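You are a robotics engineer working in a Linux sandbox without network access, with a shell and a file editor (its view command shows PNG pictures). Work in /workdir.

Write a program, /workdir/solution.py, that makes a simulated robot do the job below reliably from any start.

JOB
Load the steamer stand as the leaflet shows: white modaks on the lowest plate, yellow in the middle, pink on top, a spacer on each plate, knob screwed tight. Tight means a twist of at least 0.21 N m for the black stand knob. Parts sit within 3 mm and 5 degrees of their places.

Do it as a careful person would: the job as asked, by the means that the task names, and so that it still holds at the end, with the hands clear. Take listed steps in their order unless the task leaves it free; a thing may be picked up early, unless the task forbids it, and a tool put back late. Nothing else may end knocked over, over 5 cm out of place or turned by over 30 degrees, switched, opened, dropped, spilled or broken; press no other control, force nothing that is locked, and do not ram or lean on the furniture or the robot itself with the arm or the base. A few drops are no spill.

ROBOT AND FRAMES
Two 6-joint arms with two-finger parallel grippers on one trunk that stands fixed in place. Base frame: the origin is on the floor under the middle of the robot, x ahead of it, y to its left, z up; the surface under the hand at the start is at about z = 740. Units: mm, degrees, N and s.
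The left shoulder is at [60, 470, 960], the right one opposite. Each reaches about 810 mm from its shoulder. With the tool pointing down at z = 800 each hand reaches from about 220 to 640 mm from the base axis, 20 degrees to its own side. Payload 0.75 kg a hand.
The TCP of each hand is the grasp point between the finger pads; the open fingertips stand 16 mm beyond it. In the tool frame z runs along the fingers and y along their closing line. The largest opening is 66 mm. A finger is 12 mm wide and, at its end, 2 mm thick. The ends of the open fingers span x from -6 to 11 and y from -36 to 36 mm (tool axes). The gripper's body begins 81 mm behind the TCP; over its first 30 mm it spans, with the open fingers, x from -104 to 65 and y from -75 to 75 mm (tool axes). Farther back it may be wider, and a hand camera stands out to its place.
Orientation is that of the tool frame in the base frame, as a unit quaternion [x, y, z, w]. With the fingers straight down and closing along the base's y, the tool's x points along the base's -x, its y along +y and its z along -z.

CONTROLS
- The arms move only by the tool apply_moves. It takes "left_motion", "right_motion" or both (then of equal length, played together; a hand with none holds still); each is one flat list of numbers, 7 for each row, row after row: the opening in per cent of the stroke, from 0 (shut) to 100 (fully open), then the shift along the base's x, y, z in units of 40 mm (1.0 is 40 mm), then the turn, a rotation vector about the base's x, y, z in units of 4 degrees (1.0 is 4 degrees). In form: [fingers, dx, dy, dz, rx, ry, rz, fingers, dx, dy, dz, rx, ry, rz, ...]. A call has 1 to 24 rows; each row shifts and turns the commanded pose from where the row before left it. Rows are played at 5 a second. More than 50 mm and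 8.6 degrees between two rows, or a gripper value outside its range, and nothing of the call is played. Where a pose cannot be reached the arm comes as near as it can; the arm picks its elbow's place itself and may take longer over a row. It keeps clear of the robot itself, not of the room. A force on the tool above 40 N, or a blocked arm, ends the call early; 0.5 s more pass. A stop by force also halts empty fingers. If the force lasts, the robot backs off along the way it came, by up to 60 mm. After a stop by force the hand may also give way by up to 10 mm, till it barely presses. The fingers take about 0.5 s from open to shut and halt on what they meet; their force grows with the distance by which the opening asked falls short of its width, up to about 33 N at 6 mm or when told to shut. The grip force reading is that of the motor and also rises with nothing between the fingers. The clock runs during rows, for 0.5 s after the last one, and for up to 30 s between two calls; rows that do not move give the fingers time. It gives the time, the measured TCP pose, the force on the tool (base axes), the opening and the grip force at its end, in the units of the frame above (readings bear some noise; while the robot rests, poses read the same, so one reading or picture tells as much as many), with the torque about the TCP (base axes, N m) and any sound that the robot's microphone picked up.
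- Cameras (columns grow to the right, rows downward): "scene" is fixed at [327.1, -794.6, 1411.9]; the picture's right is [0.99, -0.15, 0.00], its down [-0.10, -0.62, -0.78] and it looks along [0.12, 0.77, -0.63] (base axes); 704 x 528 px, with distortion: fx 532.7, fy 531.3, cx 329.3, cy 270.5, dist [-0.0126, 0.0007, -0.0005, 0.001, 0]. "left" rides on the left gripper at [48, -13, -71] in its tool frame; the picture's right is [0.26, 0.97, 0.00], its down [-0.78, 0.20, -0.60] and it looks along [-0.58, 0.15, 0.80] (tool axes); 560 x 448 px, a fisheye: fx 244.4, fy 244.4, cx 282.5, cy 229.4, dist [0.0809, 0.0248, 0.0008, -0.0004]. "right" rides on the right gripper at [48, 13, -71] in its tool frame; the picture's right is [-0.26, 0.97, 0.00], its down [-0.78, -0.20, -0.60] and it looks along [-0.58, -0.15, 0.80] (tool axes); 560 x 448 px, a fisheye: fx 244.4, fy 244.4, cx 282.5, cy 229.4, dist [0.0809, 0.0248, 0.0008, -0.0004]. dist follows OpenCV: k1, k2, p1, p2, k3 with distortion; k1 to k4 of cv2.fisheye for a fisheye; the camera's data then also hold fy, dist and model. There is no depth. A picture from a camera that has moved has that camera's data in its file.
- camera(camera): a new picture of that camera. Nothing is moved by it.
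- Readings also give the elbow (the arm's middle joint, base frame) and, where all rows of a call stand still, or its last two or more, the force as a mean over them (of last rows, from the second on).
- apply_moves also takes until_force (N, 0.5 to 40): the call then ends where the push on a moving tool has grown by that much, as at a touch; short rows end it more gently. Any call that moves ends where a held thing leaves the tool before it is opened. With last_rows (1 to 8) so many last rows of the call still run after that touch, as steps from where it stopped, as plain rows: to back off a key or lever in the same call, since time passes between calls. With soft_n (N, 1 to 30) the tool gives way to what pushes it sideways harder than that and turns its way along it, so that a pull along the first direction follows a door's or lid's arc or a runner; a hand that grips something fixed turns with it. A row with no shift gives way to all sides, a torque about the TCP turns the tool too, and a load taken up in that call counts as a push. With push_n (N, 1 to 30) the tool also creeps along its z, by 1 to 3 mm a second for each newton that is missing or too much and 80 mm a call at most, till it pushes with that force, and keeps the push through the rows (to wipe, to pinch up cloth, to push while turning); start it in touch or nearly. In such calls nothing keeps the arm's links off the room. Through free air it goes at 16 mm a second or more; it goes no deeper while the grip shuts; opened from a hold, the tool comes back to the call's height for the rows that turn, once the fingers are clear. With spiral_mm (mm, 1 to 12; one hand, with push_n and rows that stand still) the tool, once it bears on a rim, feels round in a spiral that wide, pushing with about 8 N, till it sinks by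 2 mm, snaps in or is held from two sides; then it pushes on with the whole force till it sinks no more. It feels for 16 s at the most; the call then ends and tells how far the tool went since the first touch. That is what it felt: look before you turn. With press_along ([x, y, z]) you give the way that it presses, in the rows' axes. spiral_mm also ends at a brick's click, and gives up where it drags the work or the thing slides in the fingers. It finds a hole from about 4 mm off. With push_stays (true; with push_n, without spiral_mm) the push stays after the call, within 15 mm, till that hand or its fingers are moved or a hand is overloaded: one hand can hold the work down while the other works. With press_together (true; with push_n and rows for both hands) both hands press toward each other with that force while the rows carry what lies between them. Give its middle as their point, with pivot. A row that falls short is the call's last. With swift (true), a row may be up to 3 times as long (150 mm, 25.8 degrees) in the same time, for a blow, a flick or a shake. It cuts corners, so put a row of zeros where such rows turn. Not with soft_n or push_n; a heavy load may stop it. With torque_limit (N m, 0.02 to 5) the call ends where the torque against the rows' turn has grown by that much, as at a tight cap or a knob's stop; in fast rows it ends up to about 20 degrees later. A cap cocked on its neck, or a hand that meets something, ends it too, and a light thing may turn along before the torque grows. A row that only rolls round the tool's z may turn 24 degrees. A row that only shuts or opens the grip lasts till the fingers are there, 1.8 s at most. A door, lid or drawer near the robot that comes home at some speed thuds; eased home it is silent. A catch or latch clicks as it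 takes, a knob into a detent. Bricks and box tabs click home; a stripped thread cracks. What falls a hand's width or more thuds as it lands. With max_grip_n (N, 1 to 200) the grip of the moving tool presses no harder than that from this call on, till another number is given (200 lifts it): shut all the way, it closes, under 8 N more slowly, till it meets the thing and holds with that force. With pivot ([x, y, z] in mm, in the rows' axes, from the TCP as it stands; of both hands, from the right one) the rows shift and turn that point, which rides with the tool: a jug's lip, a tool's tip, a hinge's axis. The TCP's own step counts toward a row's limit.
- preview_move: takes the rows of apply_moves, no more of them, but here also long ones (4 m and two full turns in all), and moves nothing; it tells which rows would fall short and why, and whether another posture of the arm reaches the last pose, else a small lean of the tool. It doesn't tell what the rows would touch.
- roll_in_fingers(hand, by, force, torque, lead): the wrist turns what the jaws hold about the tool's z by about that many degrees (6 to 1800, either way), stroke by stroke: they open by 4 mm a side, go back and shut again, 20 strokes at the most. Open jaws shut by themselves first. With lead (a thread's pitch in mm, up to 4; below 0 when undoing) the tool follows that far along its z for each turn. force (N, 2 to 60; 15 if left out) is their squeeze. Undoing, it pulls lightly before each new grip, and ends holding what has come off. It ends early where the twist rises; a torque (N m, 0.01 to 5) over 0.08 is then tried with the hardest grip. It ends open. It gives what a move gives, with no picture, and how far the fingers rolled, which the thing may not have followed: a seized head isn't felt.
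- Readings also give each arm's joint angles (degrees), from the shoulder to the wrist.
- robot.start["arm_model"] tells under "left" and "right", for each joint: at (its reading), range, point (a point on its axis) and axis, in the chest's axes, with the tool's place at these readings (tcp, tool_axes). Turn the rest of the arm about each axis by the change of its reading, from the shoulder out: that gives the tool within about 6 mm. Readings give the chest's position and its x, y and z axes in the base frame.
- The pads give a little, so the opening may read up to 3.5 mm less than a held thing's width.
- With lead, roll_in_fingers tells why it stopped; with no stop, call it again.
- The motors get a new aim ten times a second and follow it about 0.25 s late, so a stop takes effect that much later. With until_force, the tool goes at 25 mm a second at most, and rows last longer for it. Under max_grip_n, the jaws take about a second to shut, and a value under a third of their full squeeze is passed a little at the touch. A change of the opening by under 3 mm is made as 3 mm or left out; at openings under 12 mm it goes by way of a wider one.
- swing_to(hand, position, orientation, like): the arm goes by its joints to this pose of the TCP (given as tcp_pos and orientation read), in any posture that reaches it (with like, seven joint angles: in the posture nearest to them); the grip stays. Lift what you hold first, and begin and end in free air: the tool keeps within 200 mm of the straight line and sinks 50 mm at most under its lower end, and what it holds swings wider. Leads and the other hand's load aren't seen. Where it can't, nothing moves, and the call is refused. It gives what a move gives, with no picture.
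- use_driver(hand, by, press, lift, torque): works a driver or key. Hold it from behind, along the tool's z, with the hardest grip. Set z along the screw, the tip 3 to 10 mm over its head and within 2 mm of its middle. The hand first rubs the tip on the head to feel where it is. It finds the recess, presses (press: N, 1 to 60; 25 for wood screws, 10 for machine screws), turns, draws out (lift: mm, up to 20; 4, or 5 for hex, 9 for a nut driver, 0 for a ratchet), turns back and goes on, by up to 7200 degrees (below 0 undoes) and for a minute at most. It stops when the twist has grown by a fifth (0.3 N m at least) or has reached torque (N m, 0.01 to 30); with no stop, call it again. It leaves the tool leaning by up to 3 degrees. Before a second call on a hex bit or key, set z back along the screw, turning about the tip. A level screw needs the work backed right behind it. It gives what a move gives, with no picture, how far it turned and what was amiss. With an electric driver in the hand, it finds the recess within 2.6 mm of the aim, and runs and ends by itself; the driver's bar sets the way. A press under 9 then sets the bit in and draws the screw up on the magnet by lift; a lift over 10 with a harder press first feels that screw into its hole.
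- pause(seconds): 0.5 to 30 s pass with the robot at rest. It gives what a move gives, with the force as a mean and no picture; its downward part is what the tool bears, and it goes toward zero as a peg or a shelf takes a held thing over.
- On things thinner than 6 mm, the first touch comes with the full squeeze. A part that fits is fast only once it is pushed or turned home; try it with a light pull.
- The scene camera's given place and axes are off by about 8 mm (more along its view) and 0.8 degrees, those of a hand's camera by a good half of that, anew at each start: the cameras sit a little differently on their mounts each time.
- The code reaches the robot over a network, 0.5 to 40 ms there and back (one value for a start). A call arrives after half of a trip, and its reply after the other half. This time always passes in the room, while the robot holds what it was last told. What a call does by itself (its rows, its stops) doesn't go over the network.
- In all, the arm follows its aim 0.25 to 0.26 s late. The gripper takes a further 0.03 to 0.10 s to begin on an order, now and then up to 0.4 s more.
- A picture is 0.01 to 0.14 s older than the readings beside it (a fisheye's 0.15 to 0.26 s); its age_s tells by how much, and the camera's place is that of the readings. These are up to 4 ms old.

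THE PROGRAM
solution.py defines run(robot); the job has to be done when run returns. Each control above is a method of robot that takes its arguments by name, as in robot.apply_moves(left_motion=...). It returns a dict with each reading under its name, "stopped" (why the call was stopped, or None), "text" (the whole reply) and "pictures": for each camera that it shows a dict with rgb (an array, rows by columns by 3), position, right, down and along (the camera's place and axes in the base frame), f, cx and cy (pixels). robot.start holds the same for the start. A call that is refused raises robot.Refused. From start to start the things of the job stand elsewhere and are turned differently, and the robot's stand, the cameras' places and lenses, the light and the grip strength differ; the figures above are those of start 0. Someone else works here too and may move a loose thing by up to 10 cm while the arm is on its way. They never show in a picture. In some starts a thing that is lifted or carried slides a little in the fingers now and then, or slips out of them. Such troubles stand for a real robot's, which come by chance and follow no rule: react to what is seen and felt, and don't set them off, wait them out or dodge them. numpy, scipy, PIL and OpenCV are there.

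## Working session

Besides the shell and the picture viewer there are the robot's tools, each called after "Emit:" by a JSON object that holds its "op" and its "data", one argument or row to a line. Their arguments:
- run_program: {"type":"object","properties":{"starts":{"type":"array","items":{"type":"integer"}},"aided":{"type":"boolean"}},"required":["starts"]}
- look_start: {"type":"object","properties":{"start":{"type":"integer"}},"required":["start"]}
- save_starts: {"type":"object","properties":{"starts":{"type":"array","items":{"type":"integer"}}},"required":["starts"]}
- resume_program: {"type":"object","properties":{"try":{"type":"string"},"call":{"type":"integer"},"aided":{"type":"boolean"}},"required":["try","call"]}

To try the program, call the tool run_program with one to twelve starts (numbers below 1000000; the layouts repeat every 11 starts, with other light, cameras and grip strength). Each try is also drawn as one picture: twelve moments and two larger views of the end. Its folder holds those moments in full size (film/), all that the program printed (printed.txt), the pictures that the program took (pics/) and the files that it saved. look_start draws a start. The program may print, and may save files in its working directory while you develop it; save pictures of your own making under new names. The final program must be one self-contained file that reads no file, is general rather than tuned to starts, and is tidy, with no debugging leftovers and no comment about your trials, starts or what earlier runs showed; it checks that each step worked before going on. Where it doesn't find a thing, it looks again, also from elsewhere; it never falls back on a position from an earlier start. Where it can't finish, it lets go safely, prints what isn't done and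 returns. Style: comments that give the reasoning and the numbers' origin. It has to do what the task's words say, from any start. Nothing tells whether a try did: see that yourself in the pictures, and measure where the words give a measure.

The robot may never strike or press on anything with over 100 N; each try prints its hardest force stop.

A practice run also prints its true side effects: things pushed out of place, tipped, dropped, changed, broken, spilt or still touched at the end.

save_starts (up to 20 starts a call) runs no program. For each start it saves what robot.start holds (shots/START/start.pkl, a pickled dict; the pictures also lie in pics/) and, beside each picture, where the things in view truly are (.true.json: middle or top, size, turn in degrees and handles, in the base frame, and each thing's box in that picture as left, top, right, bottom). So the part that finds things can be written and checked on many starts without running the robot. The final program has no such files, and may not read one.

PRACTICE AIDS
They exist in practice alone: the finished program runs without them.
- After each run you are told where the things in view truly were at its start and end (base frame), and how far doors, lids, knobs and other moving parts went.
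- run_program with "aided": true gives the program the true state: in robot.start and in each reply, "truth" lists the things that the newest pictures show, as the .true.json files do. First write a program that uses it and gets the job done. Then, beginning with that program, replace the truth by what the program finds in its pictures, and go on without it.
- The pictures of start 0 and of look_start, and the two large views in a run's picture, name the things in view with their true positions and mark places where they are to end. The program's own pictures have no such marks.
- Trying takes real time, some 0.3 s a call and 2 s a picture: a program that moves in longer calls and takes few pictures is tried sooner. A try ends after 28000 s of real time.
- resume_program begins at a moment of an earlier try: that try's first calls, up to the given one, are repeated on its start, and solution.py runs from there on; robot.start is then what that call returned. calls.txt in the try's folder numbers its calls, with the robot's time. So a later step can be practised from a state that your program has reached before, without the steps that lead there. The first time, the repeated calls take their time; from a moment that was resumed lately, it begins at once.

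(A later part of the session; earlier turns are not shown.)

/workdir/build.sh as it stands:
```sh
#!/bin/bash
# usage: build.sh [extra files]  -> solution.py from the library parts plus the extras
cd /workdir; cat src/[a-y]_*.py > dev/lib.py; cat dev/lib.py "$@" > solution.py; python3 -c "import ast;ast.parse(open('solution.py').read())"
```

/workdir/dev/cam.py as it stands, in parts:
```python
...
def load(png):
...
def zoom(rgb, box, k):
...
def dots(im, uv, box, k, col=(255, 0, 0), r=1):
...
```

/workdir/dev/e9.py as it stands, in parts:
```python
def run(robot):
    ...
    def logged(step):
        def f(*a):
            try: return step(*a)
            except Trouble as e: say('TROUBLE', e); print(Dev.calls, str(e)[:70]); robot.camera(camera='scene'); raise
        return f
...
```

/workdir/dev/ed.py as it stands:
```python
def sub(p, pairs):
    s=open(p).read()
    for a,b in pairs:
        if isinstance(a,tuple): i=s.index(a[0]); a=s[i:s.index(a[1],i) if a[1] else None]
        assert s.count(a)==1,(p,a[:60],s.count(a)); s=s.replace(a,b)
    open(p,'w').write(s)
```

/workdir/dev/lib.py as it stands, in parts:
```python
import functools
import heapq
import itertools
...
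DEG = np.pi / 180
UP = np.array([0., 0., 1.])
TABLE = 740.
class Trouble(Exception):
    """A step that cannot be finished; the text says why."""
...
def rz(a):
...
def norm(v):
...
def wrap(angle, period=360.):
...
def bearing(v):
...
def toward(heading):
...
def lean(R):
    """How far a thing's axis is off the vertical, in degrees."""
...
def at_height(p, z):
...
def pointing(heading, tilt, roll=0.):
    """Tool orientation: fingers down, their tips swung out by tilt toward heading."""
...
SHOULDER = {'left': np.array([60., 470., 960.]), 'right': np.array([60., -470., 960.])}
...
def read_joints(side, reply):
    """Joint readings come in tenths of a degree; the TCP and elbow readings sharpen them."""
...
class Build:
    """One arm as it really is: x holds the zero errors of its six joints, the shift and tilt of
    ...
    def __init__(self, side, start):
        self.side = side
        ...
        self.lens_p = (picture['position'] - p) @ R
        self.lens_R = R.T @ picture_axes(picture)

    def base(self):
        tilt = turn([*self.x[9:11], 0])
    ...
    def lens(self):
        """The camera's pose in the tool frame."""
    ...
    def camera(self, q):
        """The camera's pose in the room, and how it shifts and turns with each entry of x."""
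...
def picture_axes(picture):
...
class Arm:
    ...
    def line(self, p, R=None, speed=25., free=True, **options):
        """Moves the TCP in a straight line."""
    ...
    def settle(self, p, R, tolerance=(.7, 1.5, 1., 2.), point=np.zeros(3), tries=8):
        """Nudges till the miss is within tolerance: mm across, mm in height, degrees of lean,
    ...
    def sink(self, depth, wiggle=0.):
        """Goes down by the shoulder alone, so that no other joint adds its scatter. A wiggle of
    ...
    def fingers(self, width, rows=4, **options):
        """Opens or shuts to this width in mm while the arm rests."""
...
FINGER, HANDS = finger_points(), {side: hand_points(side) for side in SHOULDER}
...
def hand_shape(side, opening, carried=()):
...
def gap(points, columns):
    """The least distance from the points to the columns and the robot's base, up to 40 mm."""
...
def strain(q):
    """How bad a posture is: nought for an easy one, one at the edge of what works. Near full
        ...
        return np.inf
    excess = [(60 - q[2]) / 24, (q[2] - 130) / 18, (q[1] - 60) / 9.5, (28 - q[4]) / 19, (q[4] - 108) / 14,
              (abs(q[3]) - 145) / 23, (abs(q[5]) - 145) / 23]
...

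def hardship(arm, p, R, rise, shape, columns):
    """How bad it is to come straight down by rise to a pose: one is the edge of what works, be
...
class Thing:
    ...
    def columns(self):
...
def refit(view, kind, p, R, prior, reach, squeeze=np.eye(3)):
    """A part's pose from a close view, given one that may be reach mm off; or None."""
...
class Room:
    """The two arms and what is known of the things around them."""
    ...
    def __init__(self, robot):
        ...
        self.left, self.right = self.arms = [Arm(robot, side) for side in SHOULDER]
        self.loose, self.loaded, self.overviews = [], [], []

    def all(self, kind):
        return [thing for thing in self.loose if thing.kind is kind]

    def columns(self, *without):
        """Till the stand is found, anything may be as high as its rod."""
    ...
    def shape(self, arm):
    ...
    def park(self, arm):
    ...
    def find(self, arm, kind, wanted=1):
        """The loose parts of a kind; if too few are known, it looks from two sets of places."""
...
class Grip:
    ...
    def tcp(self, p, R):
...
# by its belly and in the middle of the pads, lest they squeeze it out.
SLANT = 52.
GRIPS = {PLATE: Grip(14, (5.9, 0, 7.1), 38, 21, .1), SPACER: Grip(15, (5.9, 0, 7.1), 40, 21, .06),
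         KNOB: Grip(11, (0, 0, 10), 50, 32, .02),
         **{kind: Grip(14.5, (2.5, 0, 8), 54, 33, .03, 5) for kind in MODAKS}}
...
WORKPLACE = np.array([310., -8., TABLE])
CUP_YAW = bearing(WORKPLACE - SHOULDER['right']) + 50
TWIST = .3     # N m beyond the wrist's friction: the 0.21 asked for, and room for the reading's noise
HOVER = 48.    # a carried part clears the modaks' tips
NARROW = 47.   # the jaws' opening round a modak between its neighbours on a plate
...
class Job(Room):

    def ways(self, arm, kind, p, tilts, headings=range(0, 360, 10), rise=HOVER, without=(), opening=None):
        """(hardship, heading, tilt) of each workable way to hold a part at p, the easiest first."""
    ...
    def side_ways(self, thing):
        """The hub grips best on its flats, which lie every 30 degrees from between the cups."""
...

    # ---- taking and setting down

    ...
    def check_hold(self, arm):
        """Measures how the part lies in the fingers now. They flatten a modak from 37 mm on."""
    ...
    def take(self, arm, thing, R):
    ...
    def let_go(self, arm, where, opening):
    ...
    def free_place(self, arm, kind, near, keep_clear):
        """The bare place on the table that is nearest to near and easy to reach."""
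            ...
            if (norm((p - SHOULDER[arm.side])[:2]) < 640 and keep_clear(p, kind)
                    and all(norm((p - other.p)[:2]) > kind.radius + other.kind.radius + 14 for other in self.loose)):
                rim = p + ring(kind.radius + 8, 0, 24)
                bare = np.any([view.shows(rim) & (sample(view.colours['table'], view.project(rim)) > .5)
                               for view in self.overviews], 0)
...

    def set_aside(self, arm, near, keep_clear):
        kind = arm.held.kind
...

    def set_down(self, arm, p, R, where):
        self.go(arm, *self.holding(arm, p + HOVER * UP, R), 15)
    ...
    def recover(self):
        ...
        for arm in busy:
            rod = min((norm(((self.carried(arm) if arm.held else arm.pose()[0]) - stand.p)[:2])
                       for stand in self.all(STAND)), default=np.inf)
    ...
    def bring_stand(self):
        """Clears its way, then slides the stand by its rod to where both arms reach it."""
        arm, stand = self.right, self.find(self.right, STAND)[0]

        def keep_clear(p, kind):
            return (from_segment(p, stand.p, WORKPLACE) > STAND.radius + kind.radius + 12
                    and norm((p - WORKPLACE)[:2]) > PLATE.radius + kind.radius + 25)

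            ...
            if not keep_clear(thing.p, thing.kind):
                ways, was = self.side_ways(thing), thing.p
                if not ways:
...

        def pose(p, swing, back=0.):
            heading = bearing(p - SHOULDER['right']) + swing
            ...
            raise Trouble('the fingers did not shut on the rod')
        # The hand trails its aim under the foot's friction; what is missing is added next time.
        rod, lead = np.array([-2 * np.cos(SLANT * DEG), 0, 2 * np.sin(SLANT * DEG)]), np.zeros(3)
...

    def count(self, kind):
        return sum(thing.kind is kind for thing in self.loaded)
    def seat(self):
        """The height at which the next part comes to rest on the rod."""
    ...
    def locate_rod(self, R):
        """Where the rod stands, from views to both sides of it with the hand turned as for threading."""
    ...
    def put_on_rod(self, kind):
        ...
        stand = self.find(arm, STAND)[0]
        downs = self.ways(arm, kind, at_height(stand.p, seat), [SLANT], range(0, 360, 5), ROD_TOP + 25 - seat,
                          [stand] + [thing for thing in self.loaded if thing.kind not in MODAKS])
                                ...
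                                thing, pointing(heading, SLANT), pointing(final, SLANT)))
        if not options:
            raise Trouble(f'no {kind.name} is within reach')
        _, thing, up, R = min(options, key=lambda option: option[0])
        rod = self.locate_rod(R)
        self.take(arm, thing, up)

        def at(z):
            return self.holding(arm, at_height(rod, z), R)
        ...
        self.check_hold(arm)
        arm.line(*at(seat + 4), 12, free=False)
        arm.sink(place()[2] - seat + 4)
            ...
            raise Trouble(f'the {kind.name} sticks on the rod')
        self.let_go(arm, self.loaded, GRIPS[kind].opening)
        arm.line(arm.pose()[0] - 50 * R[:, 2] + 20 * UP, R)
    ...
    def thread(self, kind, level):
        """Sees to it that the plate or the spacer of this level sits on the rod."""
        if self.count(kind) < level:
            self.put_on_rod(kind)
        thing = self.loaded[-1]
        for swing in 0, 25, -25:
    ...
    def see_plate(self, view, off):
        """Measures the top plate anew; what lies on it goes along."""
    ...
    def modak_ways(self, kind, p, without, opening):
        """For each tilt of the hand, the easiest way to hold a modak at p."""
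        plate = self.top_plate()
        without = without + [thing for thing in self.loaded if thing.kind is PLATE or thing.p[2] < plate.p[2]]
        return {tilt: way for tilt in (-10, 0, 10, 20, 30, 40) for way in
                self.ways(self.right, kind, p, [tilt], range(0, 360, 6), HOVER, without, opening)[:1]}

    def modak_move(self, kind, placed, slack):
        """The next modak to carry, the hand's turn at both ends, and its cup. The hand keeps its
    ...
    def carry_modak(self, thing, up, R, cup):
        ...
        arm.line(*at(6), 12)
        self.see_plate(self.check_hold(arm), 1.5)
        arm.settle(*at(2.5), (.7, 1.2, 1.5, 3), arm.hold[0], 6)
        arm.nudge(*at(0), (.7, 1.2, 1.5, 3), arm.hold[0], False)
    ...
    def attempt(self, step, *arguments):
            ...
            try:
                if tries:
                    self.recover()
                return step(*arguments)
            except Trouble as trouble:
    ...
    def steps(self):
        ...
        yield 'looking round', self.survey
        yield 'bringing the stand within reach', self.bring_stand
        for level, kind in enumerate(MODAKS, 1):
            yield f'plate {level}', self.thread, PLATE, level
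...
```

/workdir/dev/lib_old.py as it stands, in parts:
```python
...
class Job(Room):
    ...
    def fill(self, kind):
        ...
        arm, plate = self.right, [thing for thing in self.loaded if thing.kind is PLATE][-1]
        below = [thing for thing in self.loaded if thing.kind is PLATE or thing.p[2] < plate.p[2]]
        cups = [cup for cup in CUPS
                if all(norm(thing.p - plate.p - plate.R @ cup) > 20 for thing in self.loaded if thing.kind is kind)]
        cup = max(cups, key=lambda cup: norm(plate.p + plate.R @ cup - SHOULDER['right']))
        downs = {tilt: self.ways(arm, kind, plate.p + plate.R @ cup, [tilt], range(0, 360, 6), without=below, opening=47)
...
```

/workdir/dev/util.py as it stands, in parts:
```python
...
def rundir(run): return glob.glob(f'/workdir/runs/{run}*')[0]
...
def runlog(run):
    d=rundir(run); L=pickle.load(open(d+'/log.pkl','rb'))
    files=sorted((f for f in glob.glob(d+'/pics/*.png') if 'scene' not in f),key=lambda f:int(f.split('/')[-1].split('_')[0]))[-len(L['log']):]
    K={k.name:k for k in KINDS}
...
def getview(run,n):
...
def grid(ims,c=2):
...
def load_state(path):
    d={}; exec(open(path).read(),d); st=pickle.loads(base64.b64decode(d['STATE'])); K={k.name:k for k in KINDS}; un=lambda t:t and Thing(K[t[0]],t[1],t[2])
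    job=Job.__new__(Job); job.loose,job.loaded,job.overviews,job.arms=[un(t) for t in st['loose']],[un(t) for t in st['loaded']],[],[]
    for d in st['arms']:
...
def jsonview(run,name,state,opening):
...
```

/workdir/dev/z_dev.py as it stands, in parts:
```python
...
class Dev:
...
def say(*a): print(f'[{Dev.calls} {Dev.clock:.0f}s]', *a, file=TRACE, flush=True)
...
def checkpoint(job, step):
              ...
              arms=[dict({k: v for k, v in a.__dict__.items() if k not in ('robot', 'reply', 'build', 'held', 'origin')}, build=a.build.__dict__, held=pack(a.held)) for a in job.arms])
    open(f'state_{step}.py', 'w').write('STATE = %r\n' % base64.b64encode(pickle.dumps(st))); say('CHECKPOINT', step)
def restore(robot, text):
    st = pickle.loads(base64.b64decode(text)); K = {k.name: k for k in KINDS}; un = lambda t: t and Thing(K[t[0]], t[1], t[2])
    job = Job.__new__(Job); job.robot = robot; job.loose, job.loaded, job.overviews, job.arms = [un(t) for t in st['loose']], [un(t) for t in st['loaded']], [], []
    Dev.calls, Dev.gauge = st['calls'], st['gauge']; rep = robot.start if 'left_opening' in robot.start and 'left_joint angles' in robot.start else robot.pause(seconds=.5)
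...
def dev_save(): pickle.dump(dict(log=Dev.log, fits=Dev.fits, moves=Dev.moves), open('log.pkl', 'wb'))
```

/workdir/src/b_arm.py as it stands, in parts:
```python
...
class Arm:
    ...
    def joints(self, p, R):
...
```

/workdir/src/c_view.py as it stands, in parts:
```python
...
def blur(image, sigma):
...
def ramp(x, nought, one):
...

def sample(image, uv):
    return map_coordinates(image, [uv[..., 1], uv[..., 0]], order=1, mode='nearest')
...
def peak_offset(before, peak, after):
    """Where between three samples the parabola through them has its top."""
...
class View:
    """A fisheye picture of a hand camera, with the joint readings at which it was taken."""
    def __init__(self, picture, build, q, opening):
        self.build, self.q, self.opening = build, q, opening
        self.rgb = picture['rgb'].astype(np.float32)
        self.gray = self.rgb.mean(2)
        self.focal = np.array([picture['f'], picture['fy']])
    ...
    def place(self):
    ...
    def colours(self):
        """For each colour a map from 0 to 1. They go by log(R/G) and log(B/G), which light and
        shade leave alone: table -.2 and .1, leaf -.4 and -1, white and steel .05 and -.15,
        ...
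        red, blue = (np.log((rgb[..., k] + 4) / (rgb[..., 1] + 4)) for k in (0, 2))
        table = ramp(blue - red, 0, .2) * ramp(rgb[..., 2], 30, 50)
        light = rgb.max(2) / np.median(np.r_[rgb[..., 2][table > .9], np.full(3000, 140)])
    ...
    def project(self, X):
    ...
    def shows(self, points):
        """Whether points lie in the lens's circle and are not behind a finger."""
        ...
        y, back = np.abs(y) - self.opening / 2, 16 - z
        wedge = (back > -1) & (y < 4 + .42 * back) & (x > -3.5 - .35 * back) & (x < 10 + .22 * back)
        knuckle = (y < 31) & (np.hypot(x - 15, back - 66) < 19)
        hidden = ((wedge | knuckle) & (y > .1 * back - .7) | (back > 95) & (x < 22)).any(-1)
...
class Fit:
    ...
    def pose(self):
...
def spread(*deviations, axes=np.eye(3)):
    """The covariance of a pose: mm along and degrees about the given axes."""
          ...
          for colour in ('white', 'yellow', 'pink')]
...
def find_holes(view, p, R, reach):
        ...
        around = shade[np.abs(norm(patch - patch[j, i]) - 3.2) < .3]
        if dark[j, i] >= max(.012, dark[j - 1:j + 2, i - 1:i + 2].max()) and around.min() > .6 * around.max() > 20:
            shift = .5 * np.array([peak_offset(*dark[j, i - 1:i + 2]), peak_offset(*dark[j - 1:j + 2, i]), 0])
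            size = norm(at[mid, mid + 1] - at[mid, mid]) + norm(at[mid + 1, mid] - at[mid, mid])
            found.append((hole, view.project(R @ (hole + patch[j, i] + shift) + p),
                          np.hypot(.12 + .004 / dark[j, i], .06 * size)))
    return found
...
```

View /workdir/v/m.png

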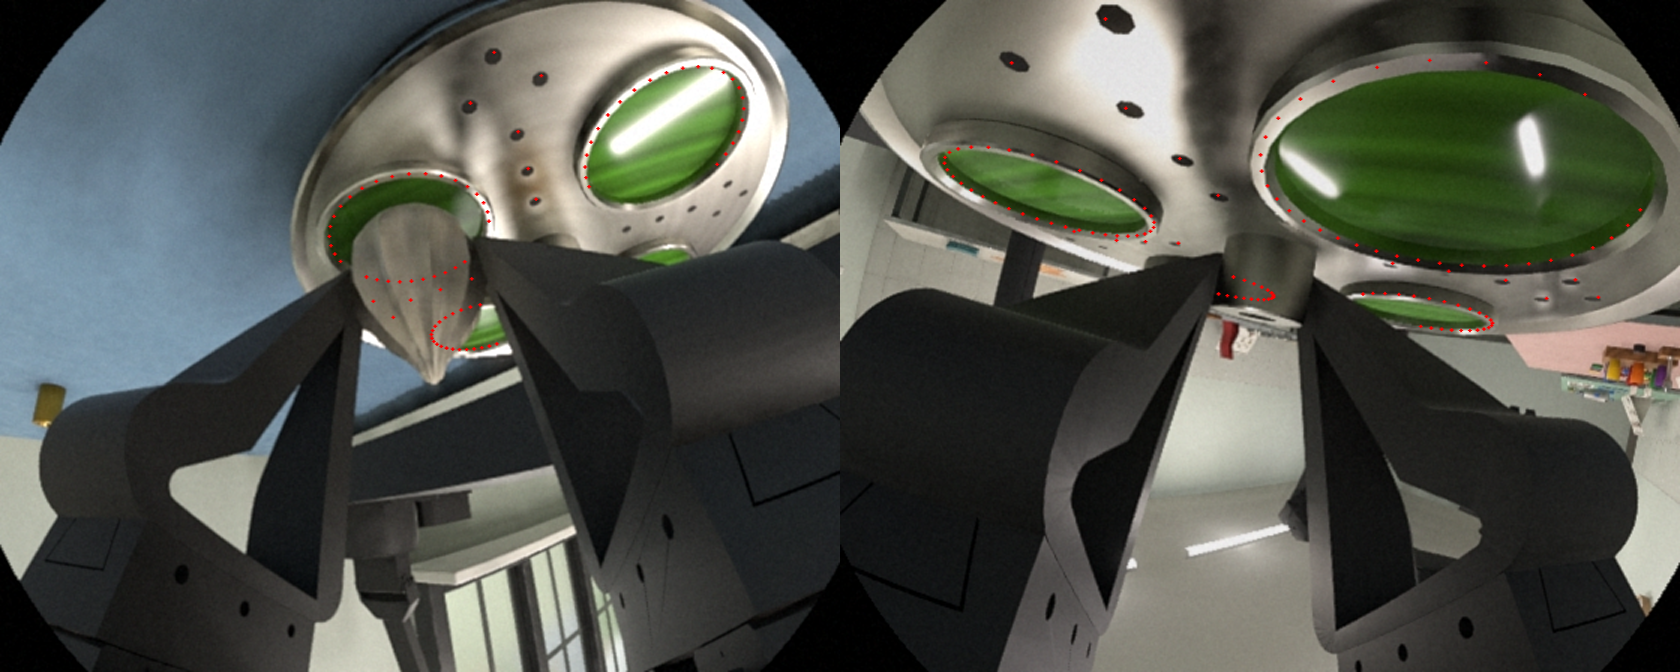

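```bash
cd /workdir/dev; ls ../shots | tr '\n' ' '; cat > t49.py <<'E'
from util import *
import os
rows=[]
for s in sorted(map(int,os.listdir('/workdir/shots'))):
    st=pickle.load(open(f'/workdir/shots/{s}/start.pkl','rb'))
    for h in 'left','right':
        b=Build(h,st); v=View(st['pictures'][h],b,read_joints(h,st),66); rgb=blur(v.rgb,.7); red,blue=(np.log((rgb[...,k]+4)/(rgb[...,1]+4)) for k in (0,2))
        X=np.array([[x,y,TABLE] for x in range(260,700,15) for y in range(-550,550,15)]); X=X[v.shows(X)&(norm((X-v.p)[:,:2])<300)]; uv=v.project(X)
        t=[np.median(sample(c,uv)) for c in (red,blue)]; share=np.mean(np.hypot(sample(red,uv)-t[0],sample(blue,uv)-t[1])<.08)
        m=(np.abs(red-t[0]-.22)<.12)&(np.abs(blue-t[1]+.26)<.15)&(v.gray>110); m[:,:]&=np.arange(448)[:,None]<190
        m=cv2.erode(m.astype(np.uint8),np.ones((5,5)))>0
        rows.append((*t,share,*((np.median(red[m])-t[0],np.median(blue[m])-t[1]) if m.sum()>100 else (np.nan,np.nan)),np.median(sample(rgb[...,2],uv))))
rows=np.array(rows); print(len(rows)); print(np.nanpercentile(rows,[0,5,50,95,100],axis=0)); ok=~np.isnan(rows[:,3]); print(np.corrcoef(rows[ok][:,[0,1,3,4]].T))
E
python3 t49.py
```

```text
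0 1 10 2 3 4 5 6 7 8 9 22
[[ -0.23   0.02   0.5    0.14  -0.26  98.82]
 [ -0.21   0.06   0.59   0.15  -0.24 103.45]
 [ -0.17   0.11   0.76   0.18  -0.22 142.02]
 [ -0.14   0.16   0.83   0.22  -0.2  165.16]
 [ -0.12   0.17   1.     0.23  -0.2  181.06]]
[[ 1.   -0.69 -0.47 -0.02]
 [-0.69  1.    0.53  0.12]
 [-0.47  0.53  1.   -0.12]
 [-0.02  0.12 -0.12  1.  ]]
```

```bash
cd /workdir/dev; cat > t50.py <<'E'
from util import *
for run in '025_start8','025_start7','025_start4','025_start9':
  for side in 'left','right':
    out=[]
    fs=sorted(glob.glob(rundir(run)+f'/pics/*_{side}.png'),key=lambda f:int(f.split('/')[-1].split('_')[0]))
    for f in fs[::max(1,len(fs)//25)]:
        rgb=blur(cv2.imread(f)[...,::-1].astype(np.float32),.7); red,blue=(np.log((rgb[...,k]+4)/(rgb[...,1]+4)) for k in (0,2)); m=(blue-red>.1)&(rgb[...,2]>60)
        if m.sum()>3000: out.append((np.median(red[m]),np.median(blue[m])))
    out=np.array(out); print(run,side,len(out),'first',out[0],'red',np.percentile(out[:,0],[0,10,50,90,100]),'blue',np.percentile(out[:,1],[0,10,50,90,100]))
E
python3 t50.py
```

```text
025_start8 left 9 first [-0.21  0.18] red [-0.21 -0.21 -0.21 -0.21 -0.2 ] blue [0.17 0.17 0.17 0.17 0.18]
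025_start8 right 25 first [-0.22  0.17] red [-0.25 -0.25 -0.24 -0.23 -0.22] blue [0.17 0.17 0.18 0.18 0.18]
025_start7 left 28 first [-0.18  0.13] red [-0.19 -0.18 -0.18 -0.15 -0.14] blue [0.09 0.11 0.12 0.13 0.13]
025_start7 right 28 first [-0.17  0.13] red [-0.19 -0.19 -0.19 -0.17 -0.17] blue [0.13 0.13 0.14 0.14 0.14]
025_start4 left 31 first [-0.13  0.07] red [-0.14 -0.13 -0.12 -0.1  -0.09] blue [0.04 0.05 0.06 0.07 0.07]
025_start4 right 49 first [-0.16  0.11] red [-0.19 -0.19 -0.17 -0.16 -0.16] blue [0.1  0.11 0.11 0.12 0.12]
025_start9 left 43 first [-0.15  0.03] red [-0.17 -0.16 -0.14 -0.13 -0.12] blue [0.01 0.01 0.02 0.02 0.03]
025_start9 right 37 first [-0.16  0.06] red [-0.19 -0.19 -0.18 -0.16 -0.15] blue [0.06 0.06 0.07 0.07 0.07]
```

```bash
cd /workdir/dev; cat > t51.py <<'E'
from util import *
job=load_state('/workdir/runs/025_start3/state_8.py'); arm=job.left; stand=job.all(STAND)[0]; seat=job.seat(); print(stand.p,seat,[(t.kind.name,t.p.round()) for t in job.loose if t.kind not in MODAKS],arm.build.x[:9])
print(job.ways(arm,PLATE,at_height(stand.p,seat),[SLANT],range(0,360,5),ROD_TOP+25-seat,[stand]+[t for t in job.loaded if t.kind not in MODAKS])[:3])
t=job.all(PLATE)[0]; print(job.side_ways(t))
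for h in sorted(wrap(bearing(t.R[:,0])+np.arange(15,375,30))):
    R=pointing(h,SLANT); p=GRIPS[PLATE].tcp(t.p,R); q=arm.build.joints(p,R)
    if q is not None: print('%.0f'%h,q,strain(q),arm.build.joints(p+48*UP,R),gap(hand_shape('left',38)@R.T+p,job.columns(t)))
E
python3 t51.py
```

```text
[306.34  -2.67 740.  ] 874.0 [('stand', array([306.,  -3., 740.])), ('plate', array([692., 126., 740.])), ('spacer', array([510., 335., 740.])), ('knob', array([490., 265., 740.]))] [-0.49 -0.42  0.35  4.01  0.96 -1.26  3.58 -2.77 -0.39]
[(np.float64(0.0061050624517143), 325, 52.0), (np.float64(0.006117159770507922), 270, 52.0), (np.float64(0.007216173562825412), 330, 52.0)]
[]
-55 [-21.02  70.    43.52 -59.77  30.84  74.4 ] 1.1085885895479062 [-21.    63.96  46.18 -55.55  32.86  69.39] 40.0
-25 [-29.11  64.47  55.16  19.93   8.   -25.53] 1.1077349742373974 [-29.09  58.54  57.25  12.81  11.61 -18.28] 40.0
5 [-36.67  74.67  33.66  48.97  40.53 -72.97] 2.3839532707018645 [-36.66  68.27  37.23  46.53  42.27 -69.66] 40.0
```

```bash
cd /workdir/dev; python3 - <<'E'
from util import *
for tilt in 36,40,44,48,52,56,60:
    R=pointing(0,tilt); out=[]
    for kind,z in (PLATE,770),(SPACER,790),(PLATE,874):
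        t=GRIPS[kind].tcp(np.array([500,0,z]),R); H=HANDS['left']@R.T+t
        out.append(gap(H,[[500,0,4,940]]))
    t=GRIPS[PLATE].tcp(np.array([500,0,740]),R); H=HANDS['left']@R.T+t; F=hand_shape('left',21)[len(H):]@R.T+t
    eye=np.array([48,-13,-71])@R.T+t
    print(tilt,'rod gaps',np.round(out),'hand over table %.0f'%(H[:,2].min()-740),'finger %.1f'%(F[:,2].min()-744),'eye',eye-[500,0,744])
E
```

```text
36 rod gaps [ 4.  4. 40.] hand over table 47 finger 1.0 eye [-79.97 -13.    48.44]
40 rod gaps [ 5.  6. 40.] hand over table 40 finger 1.2 eye [-82.45 -13.    42.77]
44 rod gaps [ 5. 11. 40.] hand over table 33 finger 1.4 eye [-84.54 -13.    36.94]
48 rod gaps [ 5. 16. 40.] hand over table 26 finger 1.7 eye [-86.21 -13.    30.97]
52 rod gaps [14. 24. 40.] hand over table 18 finger 2.1 eye [-87.46 -13.    24.91]
56 rod gaps [24. 30. 40.] hand over table 11 finger 2.5 eye [-88.29 -13.    18.77]
60 rod gaps [34. 38. 40.] hand over table 4 finger 2.9 eye [-88.69 -13.    12.59]
```

```bash
cd /workdir/dev; cat > t52.py <<'E'
from util import *
def mask(v):
    d=np.array([[np.sin(a)*np.cos(b),np.sin(a)*np.sin(b),np.cos(a)] for a in np.arange(.01,1.3,.022) for b in np.arange(0,2*np.pi,.022/max(a,.02))])
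    X=v.p+d@v.R.T*150; s=v.shows(X); im=zoom((255*(v.rgb/255)**.6).astype(np.uint8),(0,0,560,448),1.3); dots(im,v.project(X[~s]),(0,0,560,448),1.3,(255,0,0),.9); return im
L,F=runlog('025_start7'); byop={}
for n,(e,f) in L.items(): byop.setdefault((e['side'],round(e['opening']/6)),n)
print(byop)
grid([mask(jsonview('025_start4','201_right',4,32))]+[mask(getview('025_start7',byop[k])) for k in (('right',11),('right',8),('left',3))])
E
python3 t52.py
```

```text
{('left', 11): 6, ('right', 11): 15, ('left', 6): 81, ('left', 8): 94, ('left', 4): 118, ('left', 3): 153, ('left', 7): 171, ('right', 9): 175, ('right', 5): 182, ('right', 8): 192, ('right', 6): 792}
```

View /workdir/v/m.png

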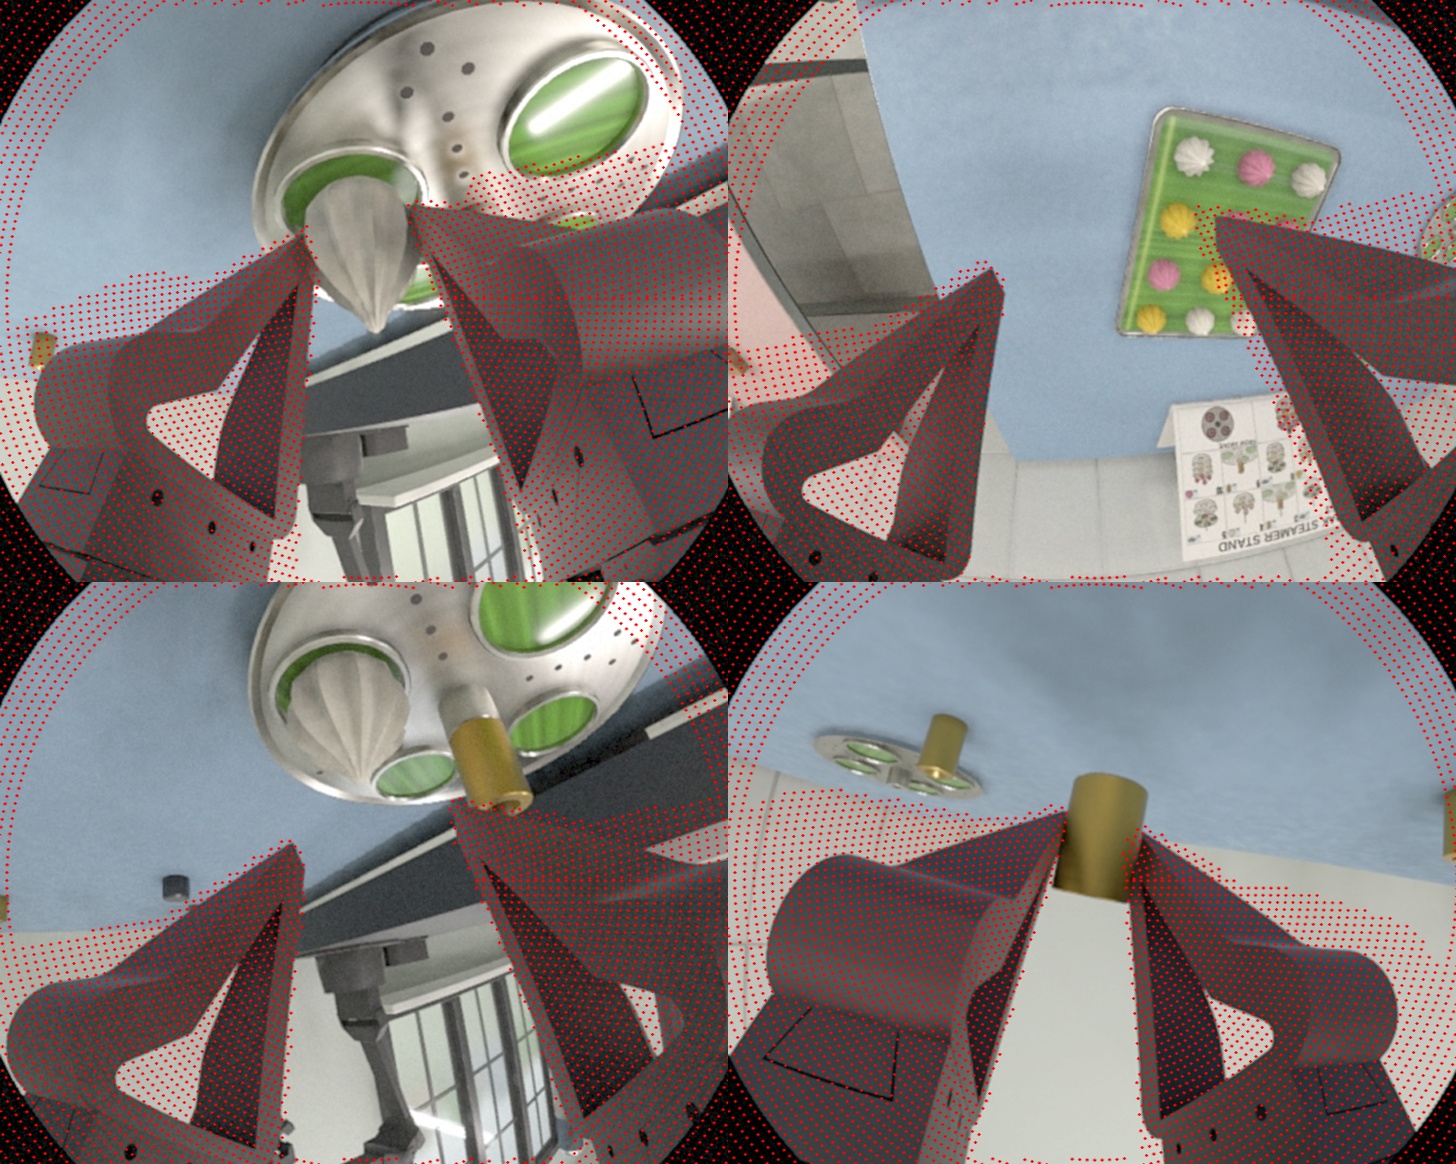

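```bash
cd /workdir/dev; cat > t53.py <<'E'
from util import *
from scipy.optimize import minimize
V=[jsonview('025_start4','201_right',4,32)]+[getview('025_start7',n) for n in (15,192,153,6,81,118,175,182)]
d=np.array([[np.sin(a)*np.cos(b),np.sin(a)*np.sin(b),np.cos(a)] for a in np.arange(.01,1.03,.02) for b in np.arange(0,2*np.pi,.02/max(a,.02))])
D=[]
for v in V:
    X=v.p+d@v.R.T*150; uv=v.project(X); ok=(uv[:,1]>120)&(uv[:,1]<300)&(np.abs(uv[:,0]-282)>60); eye,LR=v.build.lens(); rays=d[ok]@LR.T
    rgb=np.stack([sample(v.rgb[...,k],uv[ok]) for k in range(3)],1); dark=rgb.max(1)<58; bright=rgb.max(1)>85
    P=eye+rays[:,None]*np.arange(16,125,2.)[:,None]; D.append((P[...,0],np.abs(P[...,1])-v.opening/2,16-P[...,2],dark,bright))
def cost(a,show=False):
    c=[]
    for x,y,back,dark,bright in D:
        wedge=(back>-1)&(y<4+.42*back)&(x>-3.5-.35*back)&(x<10+a[4]*back); kn=(y<a[3])&(np.hypot(x-a[0],back-a[1])<a[2])
        h=((wedge|kn)&(y>.1*back-.7)|(back>95)&(x<22)).any(-1); c.append(((dark&~h).sum(),(bright&h).sum()))
    c=np.array(c)
    if show: print(a,c.T)
    return 4*c[:,0].sum()+c[:,1].sum()
a=np.array([15,66,19,31,.22]); cost(a,1); best=cost(a); rng=np.random.default_rng(0)
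for k in range(500):
    b=a+rng.normal(size=5)*[1.5,1.5,1.5,1.5,.01]*rng.choice([.3,1]); c=cost(b)
    if c<best: a,best=b,c
cost(a,1)
E
time python3 t53.py
```

```text
[15.   66.   19.   31.    0.22] [[ 23  88 284   3   2  73 130  63  52]
 [456 322 167 564 314 381 546 210 300]]
[10.96 70.21 17.27 26.79  0.15] [[ 57  94 374   4   5  77 133  84  78]
 [ 49 158  24  53 108  38  49  51  36]]
real	0m15.654s
user	0m13.061s
sys	0m0.167s
```

```bash
cd /workdir && cat > /tmp/e.py <<'E'
import sys; sys.path.insert(0,'dev')
from ed import sub
sub('src/c_view.py',[("(x < 10 + .22 * back)","(x < 10 + .17 * back)"),("knuckle = (y < 31) & (np.hypot(x - 15, back - 66) < 19)","knuckle = (y < 28) & (np.hypot(x - 11.5, back - 70) < 17.5)"),
("""        self.rgb = picture['rgb'].astype(np.float32)
""","""        self.rgb = (picture['rgb'] * build.balance).astype(np.float32)
"""),
(("        \"\"\"For each colour a map","        table = ramp(blue - red"),'''        """For each colour a map from 0 to 1. They go by the tints, which are for the table -.17 and
        .11, leaf -.4 and -1, white and steel 0 and -.12, yellow .25 and -1.4, pink .65 and .2, brass
        .15 and -.8."""
        rgb = blur(self.rgb, .7)
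        red, blue = tints(rgb)
'''),
])
sub('src/a_geom.py',[("""        self.lens_R = R.T @ picture_axes(picture)
""","""        self.lens_R = R.T @ picture_axes(picture)
        self.balance = white_balance(picture['rgb'])
""")])
sub('src/c_view.py',[("""def sample(image, uv):""",'''def tints(rgb):
    """log(R/G) and log(B/G), which light and shade leave alone."""
    return (np.log((rgb[..., k] + 4) / (rgb[..., 1] + 4)) for k in (0, 2))


def white_balance(rgb):
    """The gains that rid a camera of its colour cast, from a picture of the blue table."""
    red, blue = tints(blur(rgb.astype(np.float32), 1.5))
    table = (blue - red > .1) & (rgb[..., 2] > 60)
    if table.mean() < .02:
        return np.ones(3)
    return np.exp([-.17 - np.median(red[table]), 0, .11 - np.median(blue[table])])


def sample(image, uv):''')])
E
python3 /tmp/e.py; ./build.sh; cat >> dev/util.py <<'E'
Build.balance=np.ones(3)
E
cd dev; cat > t54.py <<'E'
from util import *
import lib
old=lib.find_holes
def make(floor,sz,mode):
  def find_holes(view, p, R, reach):
    t = np.arange(-7, 7.1, .5)
    patch = np.stack([*np.meshgrid(t, t), np.zeros((len(t), len(t)))], -1)
    holes = HOLES[view.shows(HOLES @ R.T + p)]
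    if not len(holes):
        return []
    uv = view.project((holes[:, None, None] + patch) @ R.T + p)
    gray = cv2.remap(view.gray, uv.reshape(-1, len(t), 2).astype(np.float32), None, cv2.INTER_CUBIC).reshape(uv.shape[:3])
    fine, wide = (np.exp(-.5 * ((t[:, None] - t) / sigma) ** 2) for sigma in (1., 2.2))
    if mode==0: src=gray
    if mode==1: src=np.log(np.maximum(gray,0)+10)
    if mode==2:
        disc=cv2.getStructuringElement(cv2.MORPH_ELLIPSE,(11,11)); src=np.array([(g+5)/(cv2.morphologyEx(g,cv2.MORPH_CLOSE,disc,borderType=cv2.BORDER_REPLICATE)+5) for g in np.maximum(gray,0)])
    fine, wide = (G @ src @ G.T / np.outer(G.sum(1), G.sum(1)) for G in (fine, wide))
    darks = (wide - fine) / (wide + 10) if mode==0 else wide-fine
    mid, found = len(t) // 2, []
    for hole, dark, shade, at in zip(holes, darks, gray, uv):
        near = (norm(at - at[mid, mid]) < reach + .5) & (norm(patch) < 4) | (norm(patch) < reach / 2)
        j, i = np.unravel_index(np.where(near, dark, -1).argmax(), dark.shape)
        around = shade[np.abs(norm(patch - patch[j, i]) - 3.2) < .3]
        if dark[j, i] >= max(.012, dark[j - 1:j + 2, i - 1:i + 2].max()) and (around.min() > floor * around.max() and around.max()>33 or (floor<.6 and around.min()>1.25*shade[j,i]>25)):
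            shift = .5 * np.array([peak_offset(*dark[j, i - 1:i + 2]), peak_offset(*dark[j - 1:j + 2, i]), 0])
            size = norm(at[mid, mid + 1] - at[mid, mid]) + norm(at[mid + 1, mid] - at[mid, mid])
            found.append((hole, view.project(R @ (hole + patch[j, i] + shift) + p), np.hypot(.12 + .004 / dark[j, i], sz * size)))
    return found
  return find_holes
variants={'old':old,'log':make(.6,.06,1),'close':make(.6,.06,2),'close+':make(.59,.06,2),'close+.1':make(.59,.1,2),'old+.1':make(.59,.1,0)}
res={k:[] for k in variants}
cases=[]
for run in '025_start3','025_start7','021_start0','021_start1':
    L,F=runlog(run); cases+=[(run,f) for f in F if f[1] is PLATE][::2]
for run,f in cases:
    v=getview(run,f[0])
    for k,fn in variants.items():
        lib.find_holes=fn; fit=refit(v,*f[1:6])
        if not fit: res[k].append((0,0,np.nan,np.nan)); continue
        p,R=fit.pose(); H=fn(v,p,R,1.5); e=[]
        for h,uv,s in H:
            J=np.array([(v.project(R@(h+d)+p)-v.project(R@h+p)) for d in np.eye(3)[:2]*.1]).T/.1; e.append(norm(uv-v.project(R@h+p))/np.sqrt((J**2).sum()/2))
        res[k].append((fit.holes,len(H),np.median(e),np.percentile(e,85)))
for k,r in res.items():
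    r=np.array(r); print('%9s'%k,len(r),'fail',(r[:,0]==0).sum(),'holes p5/25/50',np.percentile(r[:,0],[5,25,50]),'found',r[:,1].mean().round(1),'err mm',np.nanmean(r[:,2:],0)*100)
for v,p,R in ((jsonview('025_start4','201_right',4,32),np.array([299.9,-2.3,770]),rz(20.3)),(jsonview('025_start2','311_left',5,21),np.array([303.4,3.9,965.6]),rz(21))):
    for k,fn in variants.items():
        lib.find_holes=fn; fit=refit(v,PLATE,p,R,spread(1.5,1.5,1.5,.7,.7,1.5),4.5); print(k,fit and (int(fit.holes),fit.pose()[0]),end='; ')
    print()
E
time python3 t54.py
```

```text
      old 184 fail 2 holes p5/25/50 [ 7. 10. 12.] found 14.4 err mm [ 5.65 12.98]
      log 184 fail 2 holes p5/25/50 [ 7. 10. 12.] found 14.5 err mm [ 6.09 14.15]
    close 184 fail 2 holes p5/25/50 [ 7. 10. 13.] found 14.5 err mm [ 5.72 15.19]
   close+ 184 fail 1 holes p5/25/50 [ 8. 11. 13.] found 15.4 err mm [ 5.83 14.88]
 close+.1 184 fail 1 holes p5/25/50 [ 8. 11. 13.] found 15.4 err mm [ 6.01 14.76]
   old+.1 184 fail 1 holes p5/25/50 [ 8. 11. 13.] found 15.3 err mm [ 6.19 13.71]
old (10, array([299.61,  -1.78, 770.22])); log (10, array([299.55,  -1.8 , 770.19])); close (10, array([299.56,  -1.79, 770.23])); close+ (12, array([299.63,  -1.78, 770.26])); close+.1 (12, array([299.63,  -1.78, 770.27])); old+.1 (12, array([299.64,  -1.78, 770.25])); 
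old (8, array([303.11,   4.14, 966.04])); log (7, array([303.1 ,   4.14, 966.04])); close (7, array([303.04,   4.11, 966.02])); close+ (9, array([303.03,   4.14, 966.02])); close+.1 (11, array([303.04,   4.14, 966.02])); old+.1 (10, array([303.09,   4.12, 966.02])); 
real	3m43.351s
user	3m16.687s
sys	0m0.580s
```

```bash
cd /workdir && cat > /tmp/e.py <<'E'
import sys; sys.path.insert(0,'dev')
from ed import sub
sub('src/c_view.py',[("""        if dark[j, i] >= max(.012, dark[j - 1:j + 2, i - 1:i + 2].max()) and around.min() > .6 * around.max() > 20:
""","""        if (dark[j, i] >= max(.012, dark[j - 1:j + 2, i - 1:i + 2].max())
                and around.min() > min(.6 * around.max(), 1.25 * shade[j, i]) > 20):
"""),(".06 * size",".1 * size")])
sub('src/a_geom.py',[("import functools\n","import contextlib\nimport functools\n")])
sub('src/e_plan.py',[("(28 - q[4]) / 19","(28 - q[4]) / 22")])
sub('src/f_room.py',[("""        self.loose, self.loaded, self.overviews = [], [], []

    def all""","""        self.loose, self.loaded, self.overviews = [], [], []
        self.whim, self.dice = 0., np.random.default_rng(0)

    def all""")])
sub('src/g_job.py',[
(("    def ways(self","    # ---- taking and setting down"),'''    def ways(self, arm, kind, p, tilts, columns, headings=range(0, 360, 10), rise=HOVER, opening=None):
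        """(hardship, heading, tilt) of each workable way to hold a part at p, the easiest first.
        The camera's line of sight has to stay free like the hand itself. After a mishap a little
        chance is mixed in, so that the same way is not tried over and over."""
        grip, found = GRIPS[kind], []
        shape = hand_shape(arm.side, opening or grip.opening, np.linspace(arm.build.lens_p, grip.pad, 9)[:6])
        for heading, tilt in itertools.product(headings, tilts):
            R = pointing(heading, tilt)
            cost = hardship(arm, grip.tcp(p, R), R, rise, shape, columns)
            if cost < 1:
                aside = abs(wrap(heading - bearing(p - SHOULDER[arm.side])))
                found.append((cost + .02 * aside / 90 + self.whim * self.dice.random(), heading, tilt))
        return sorted(found)

    def side_ways(self, thing):
        """The hub grips best on its flats, which lie every 30 degrees from between the cups."""
        headings = bearing(thing.R[:, 0]) + np.arange(15, 375, 30 if thing.kind is PLATE else 10)
        return self.ways(self.left, thing.kind, thing.p, [0] if thing.kind is KNOB else SLANTS,
                         self.columns(thing), headings)

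'''),
("""SLANT = 52.
""","""SLANT = 52.
SLANTS = SLANT, 44.   # the steeper one reaches farther, but not far down the rod
"""),
(("    def set_aside(self","    def set_down("),'''    def set_aside(self, thing, keep_clear):
        arm, kind, ups = self.left, thing.kind, self.side_ways(thing)
        if not ups:
            raise Trouble(f'the {kind.name} is out of reach')
        for p in self.free_place(arm, kind, thing.p, keep_clear):
            downs = self.ways(arm, kind, p, [ups[0][2]], self.columns(thing))
            if downs and downs[0][0] < .3 + self.whim:
                self.take(arm, thing, pointing(*ups[0][1:]))
                self.set_down(arm, p, pointing(*downs[0][1:]), self.loose)
                return self.park(arm)
        raise Trouble(f'there is no free place for the {kind.name}')

'''),
("""                    and all(norm((p - other.p)[:2]) > kind.radius + other.kind.radius + 14 for other in self.loose)):
""","""                    and all(norm((p - other.p)[:2]) > kind.radius + other.kind.radius + 14
                            for other in self.loose if other.p is not near)):
"""),
("""        arm, stand = self.right, self.find(self.right, STAND)[0]

""","""        arm, stand = self.right, self.find(self.right, STAND)[0]
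        if norm(stand.p - WORKPLACE) < ASTRAY - 3:
            return

"""),
(("                ways, was = self.side_ways(thing), thing.p","        def pose(p, swing"),"""                self.set_aside(thing, keep_clear)

"""),
(("        # The hand trails its aim","    def count("),'''        # The hand bears most of the weight, yet trails its aim under the foot's friction; what is
        # missing is added next time.
        rod, lead, arm.payload = 2 * toward(0) @ pointing(0, SLANT), np.zeros(3), .5
        for _ in range(8):
            arm.line(*pose(WORKPLACE + lead, swing), 8, free=False)
            p, R = arm.pose()
            stand.p = at_height(p + R @ rod, TABLE)
            lead += .7 * (WORKPLACE - stand.p)
            if norm(WORKPLACE - stand.p) < 3.5:
                break
        arm.payload = 0.
        arm.line(*pose(stand.p, swing), 5, free=False)
        arm.fingers(66)
        arm.line(pose(stand.p, swing, 50)[0] + 50 * UP)
        self.park(arm)

'''),
("""TWIST = .3 ""","""ASTRAY = 10.   # mm that the stand may be off that place
TWIST = .3 """),
(("        downs = self.ways(arm, kind, at_height(stand.p, seat)","        if not options:"),'''        columns = [[*stand.p[:2], ROD_RADIUS, ROD_TOP]] + self.columns(
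            stand, *(thing for thing in self.loaded if thing.kind not in MODAKS))
        downs = self.ways(arm, kind, at_height(stand.p, seat), SLANTS, columns, range(0, 360, 5), ROD_TOP + 25 - seat)
        for thing in self.all(kind):
            for (cost, heading, tilt), (more, final, same) in itertools.product(self.side_ways(thing), downs):
                askew = wrap(bearing(thing.R[:, 0]) + final - heading - CUP_YAW, 90) if kind is PLATE else 0
                if tilt == same:
                    options.append((cost + more + (askew / 12) ** 2 + norm(thing.p - stand.p) / 1000
                                    + (SLANT - tilt) / 80, thing, pointing(heading, tilt), pointing(final, tilt)))
'''),
("""        rod = self.locate_rod(R)
""","""        rod = self.locate_rod(R)
        if not self.loaded and norm(rod - WORKPLACE) > ASTRAY:
            raise Trouble('the stand is not in its place')
"""),
(("        arm.line(*at(seat + 4), 12, free=False)","        self.let_go(arm, self.loaded, GRIPS[kind].opening)"),'''        # Friction on the rod holds the soft arm back; the last millimetres the part slides alone.
        arm.line(*at(seat + 4), 12, free=False)
        arm.line(*at(seat - 3), 4, free=False)
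        if place()[2] > seat + 4:
            arm.sink(10, 1.)
        if place()[2] > seat + 8:
            raise Trouble(f'the {kind.name} sticks on the rod')
'''),
("""        if self.count(kind) < level:
            self.put_on_rod(kind)
""","""        if not self.loaded:
            self.bring_stand()
        if self.count(kind) < level:
            self.put_on_rod(kind)
"""),
("""        without = without + [thing for thing in self.loaded if thing.kind is PLATE or thing.p[2] < plate.p[2]]
        return {tilt: way for tilt in (-10, 0, 10, 20, 30, 40) for way in
                self.ways(self.right, kind, p, [tilt], range(0, 360, 6), HOVER, without, opening)[:1]}
""","""        below = [thing for thing in self.loaded if thing.kind is PLATE or thing.p[2] < plate.p[2]]
        return {tilt: way for tilt in (-10, 0, 10, 20, 30, 40) for way in self.ways(
            self.right, kind, p, [tilt], self.columns(*without, *below), range(0, 360, 6), HOVER, opening)[:1]}
"""),
("""        self.see_plate(self.check_hold(arm), 1.5)
        arm.settle(*at(2.5)""","""        with contextlib.suppress(Trouble):   # from so near, too much may be hidden
            self.see_plate(self.check_hold(arm), 1.5)
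        arm.settle(*at(2.5)"""),
("""            try:
                if tries:
""","""            self.whim = .1 * max(tries - 1, 0)
            try:
                if tries:
"""),
("""        yield 'bringing the stand within reach', self.bring_stand
""",""),
("""            rod = min(""","""            arm.payload *= bool(arm.held)
            rod = min("""),
])
sub('dev/z_dev.py',[("job.robot = robot; job.loose","job.robot = robot; job.whim, job.dice = 0., np.random.default_rng(0); job.loose"),
("say('CHECKPOINT', step)","say('CHECKPOINT', step); dev_save()")])
sub('dev/util.py',[("    job=Job.__new__(Job); ","    job=Job.__new__(Job); job.whim,job.dice=0.,np.random.default_rng(0); "),
("if 'scene' not in f),key=lambda f:int(f.split('/')[-1].split('_')[0]))[-len(L['log']):]","if 'scene' not in f and '/000_' not in f),key=lambda f:int(f.split('/')[-1].split('_')[0]))\n    if L['log'][0]['n']>12: files=files[-len(L['log']):]")])
sub('dev/e9.py',[("print(Dev.calls, str(e)[:70]); robot.camera(camera='scene'); raise","print(Dev.calls, str(e)[:70]); robot.camera(camera='scene'); dev_save(); raise")])
E
python3 /tmp/e.py; ./build.sh dev/z_dev.py dev/e9.py; cd dev; python3 -c "
from util import *
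print(2 * toward(0) @ pointing(0, SLANT), np.array([-2 * np.cos(SLANT * DEG), 0, 2 * np.sin(SLANT * DEG)]))"
cat > t55.py <<'E'
# offline feasibility of the whole job for a grid of stand places and cup yaws
from util import *
import lib
Room.search=lambda *a:None
def sim(s,place,dyaw):
    job=load_state(f'/workdir/runs/{"025" if s else "021"}_start{s}/state_1.py'); job.loose=[t for t in job.loose if t.p[0]<790 and t.kind is not STAND and (t.kind in MODAKS or norm(t.p-place)>170)]+[Thing(STAND,place)]
    out=[]; worst=0
    for level,kind in enumerate(MODAKS):
        z=770+52*level; plate=Thing(PLATE,at_height(place,z),rz(CUP_YAW+dyaw)); job.loaded+=[plate,Thing(SPACER,plate.p+20*UP)]; out.append('|')
        n=len(job.all(kind))
        for _ in range(8):
            placed=[t for t in job.loaded if t.kind is kind]
            if len(placed)==n: break
            try: t,up,R,cup=job.modak_move(kind,placed,1.9)
            except Trouble as e: out.append('FAIL'); break
            c=job.modak_ways(kind,plate.p+plate.R@cup,[],NARROW)[round(180-lean(up))*(1 if up[2,0]<=1e-6 else -1)][0]; worst=max(worst,c)
            out.append(('*' if t in placed else '')+'%.0f:%.1f'%(180-lean(up),c))
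            if t in job.loose: job.loose.remove(t); job.loaded.append(t)
            t.p=plate.p+plate.R@cup
    return ' '.join(out)
def cups(s,place,dyaw):
    job=load_state(f'/workdir/runs/{"025" if s else "021"}_start{s}/state_1.py'); job.loose=[Thing(STAND,place)]; out=[]
    for level,kind in enumerate(MODAKS):
        z=770+52*level; plate=Thing(PLATE,at_height(place,z),rz(CUP_YAW+dyaw)); job.loaded+=[plate,Thing(SPACER,plate.p+20*UP)]
        if level==1: continue
        W=[job.modak_ways(kind,plate.p+plate.R@c,[],NARROW) for c in CUPS]
        out+=[max(min([w[t][0] for t in w if t<=10],default=1) for w in W), sorted(max(w.get(t,[1])[0] for t in (30,40)) for w in W)[1]]
    return np.array(out)
if __name__=='__main__':
  for x in 305,315,325,335:
    for y in -25,-10,5:
        print(x,y,*[cups(6,np.array([x,y,740.]),d) for d in (-12,0,12)],flush=True)
E
time python3 t55.py
```

```text
[-1.23  0.    1.58] [-1.23  0.    1.58]
305 -25 [0.71 0.07 0.03 0.01] [0.2  0.1  0.03 0.01] [0.37 0.43 0.04 0.01]
305 -10 [0.71 0.07 0.06 0.01] [0.21 0.18 0.07 0.01] [0.38 0.71 0.11 0.01]
305 5 [0.71 0.08 0.24 0.01] [0.55 0.39 0.22 0.01] [0.83 1.   0.32 0.01]
315 -25 [0.28 0.07 0.03 0.01] [0.12 0.14 0.04 0.01] [0.18 0.57 0.06 0.01]
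315 -10 [0.34 0.07 0.1  0.01] [0.31 0.29 0.13 0.01] [0.48 0.98 0.18 0.01]
315 5 [0.92 0.1  0.34 0.01] [0.78 0.51 0.34 0.01] [1.   1.   0.46 0.01]
325 -25 [0.16 0.07 0.04 0.01] [0.18 0.22 0.06 0.01] [0.27 0.74 0.1  0.01]
325 -10 [0.48 0.1  0.16 0.01] [0.47 0.43 0.2  0.01] [0.7  0.74 0.28 0.01]
325 5 [1.   0.15 0.47 0.01] [1.   0.69 0.48 0.01] [1.   0.74 0.66 0.01]
335 -25 [0.24 0.08 0.07 0.01] [0.28 0.36 0.1  0.01] [0.42 0.44 0.17 0.01]
335 -10 [0.67 0.12 0.25 0.01] [0.7  0.57 0.27 0.01] [1.   0.44 0.42 0.01]
335 5 [1.   0.25 0.65 0.01] [1.   0.97 0.66 0.01] [1.   0.44 0.92 0.01]
real	0m36.029s
user	0m30.756s
sys	0m0.137s
```

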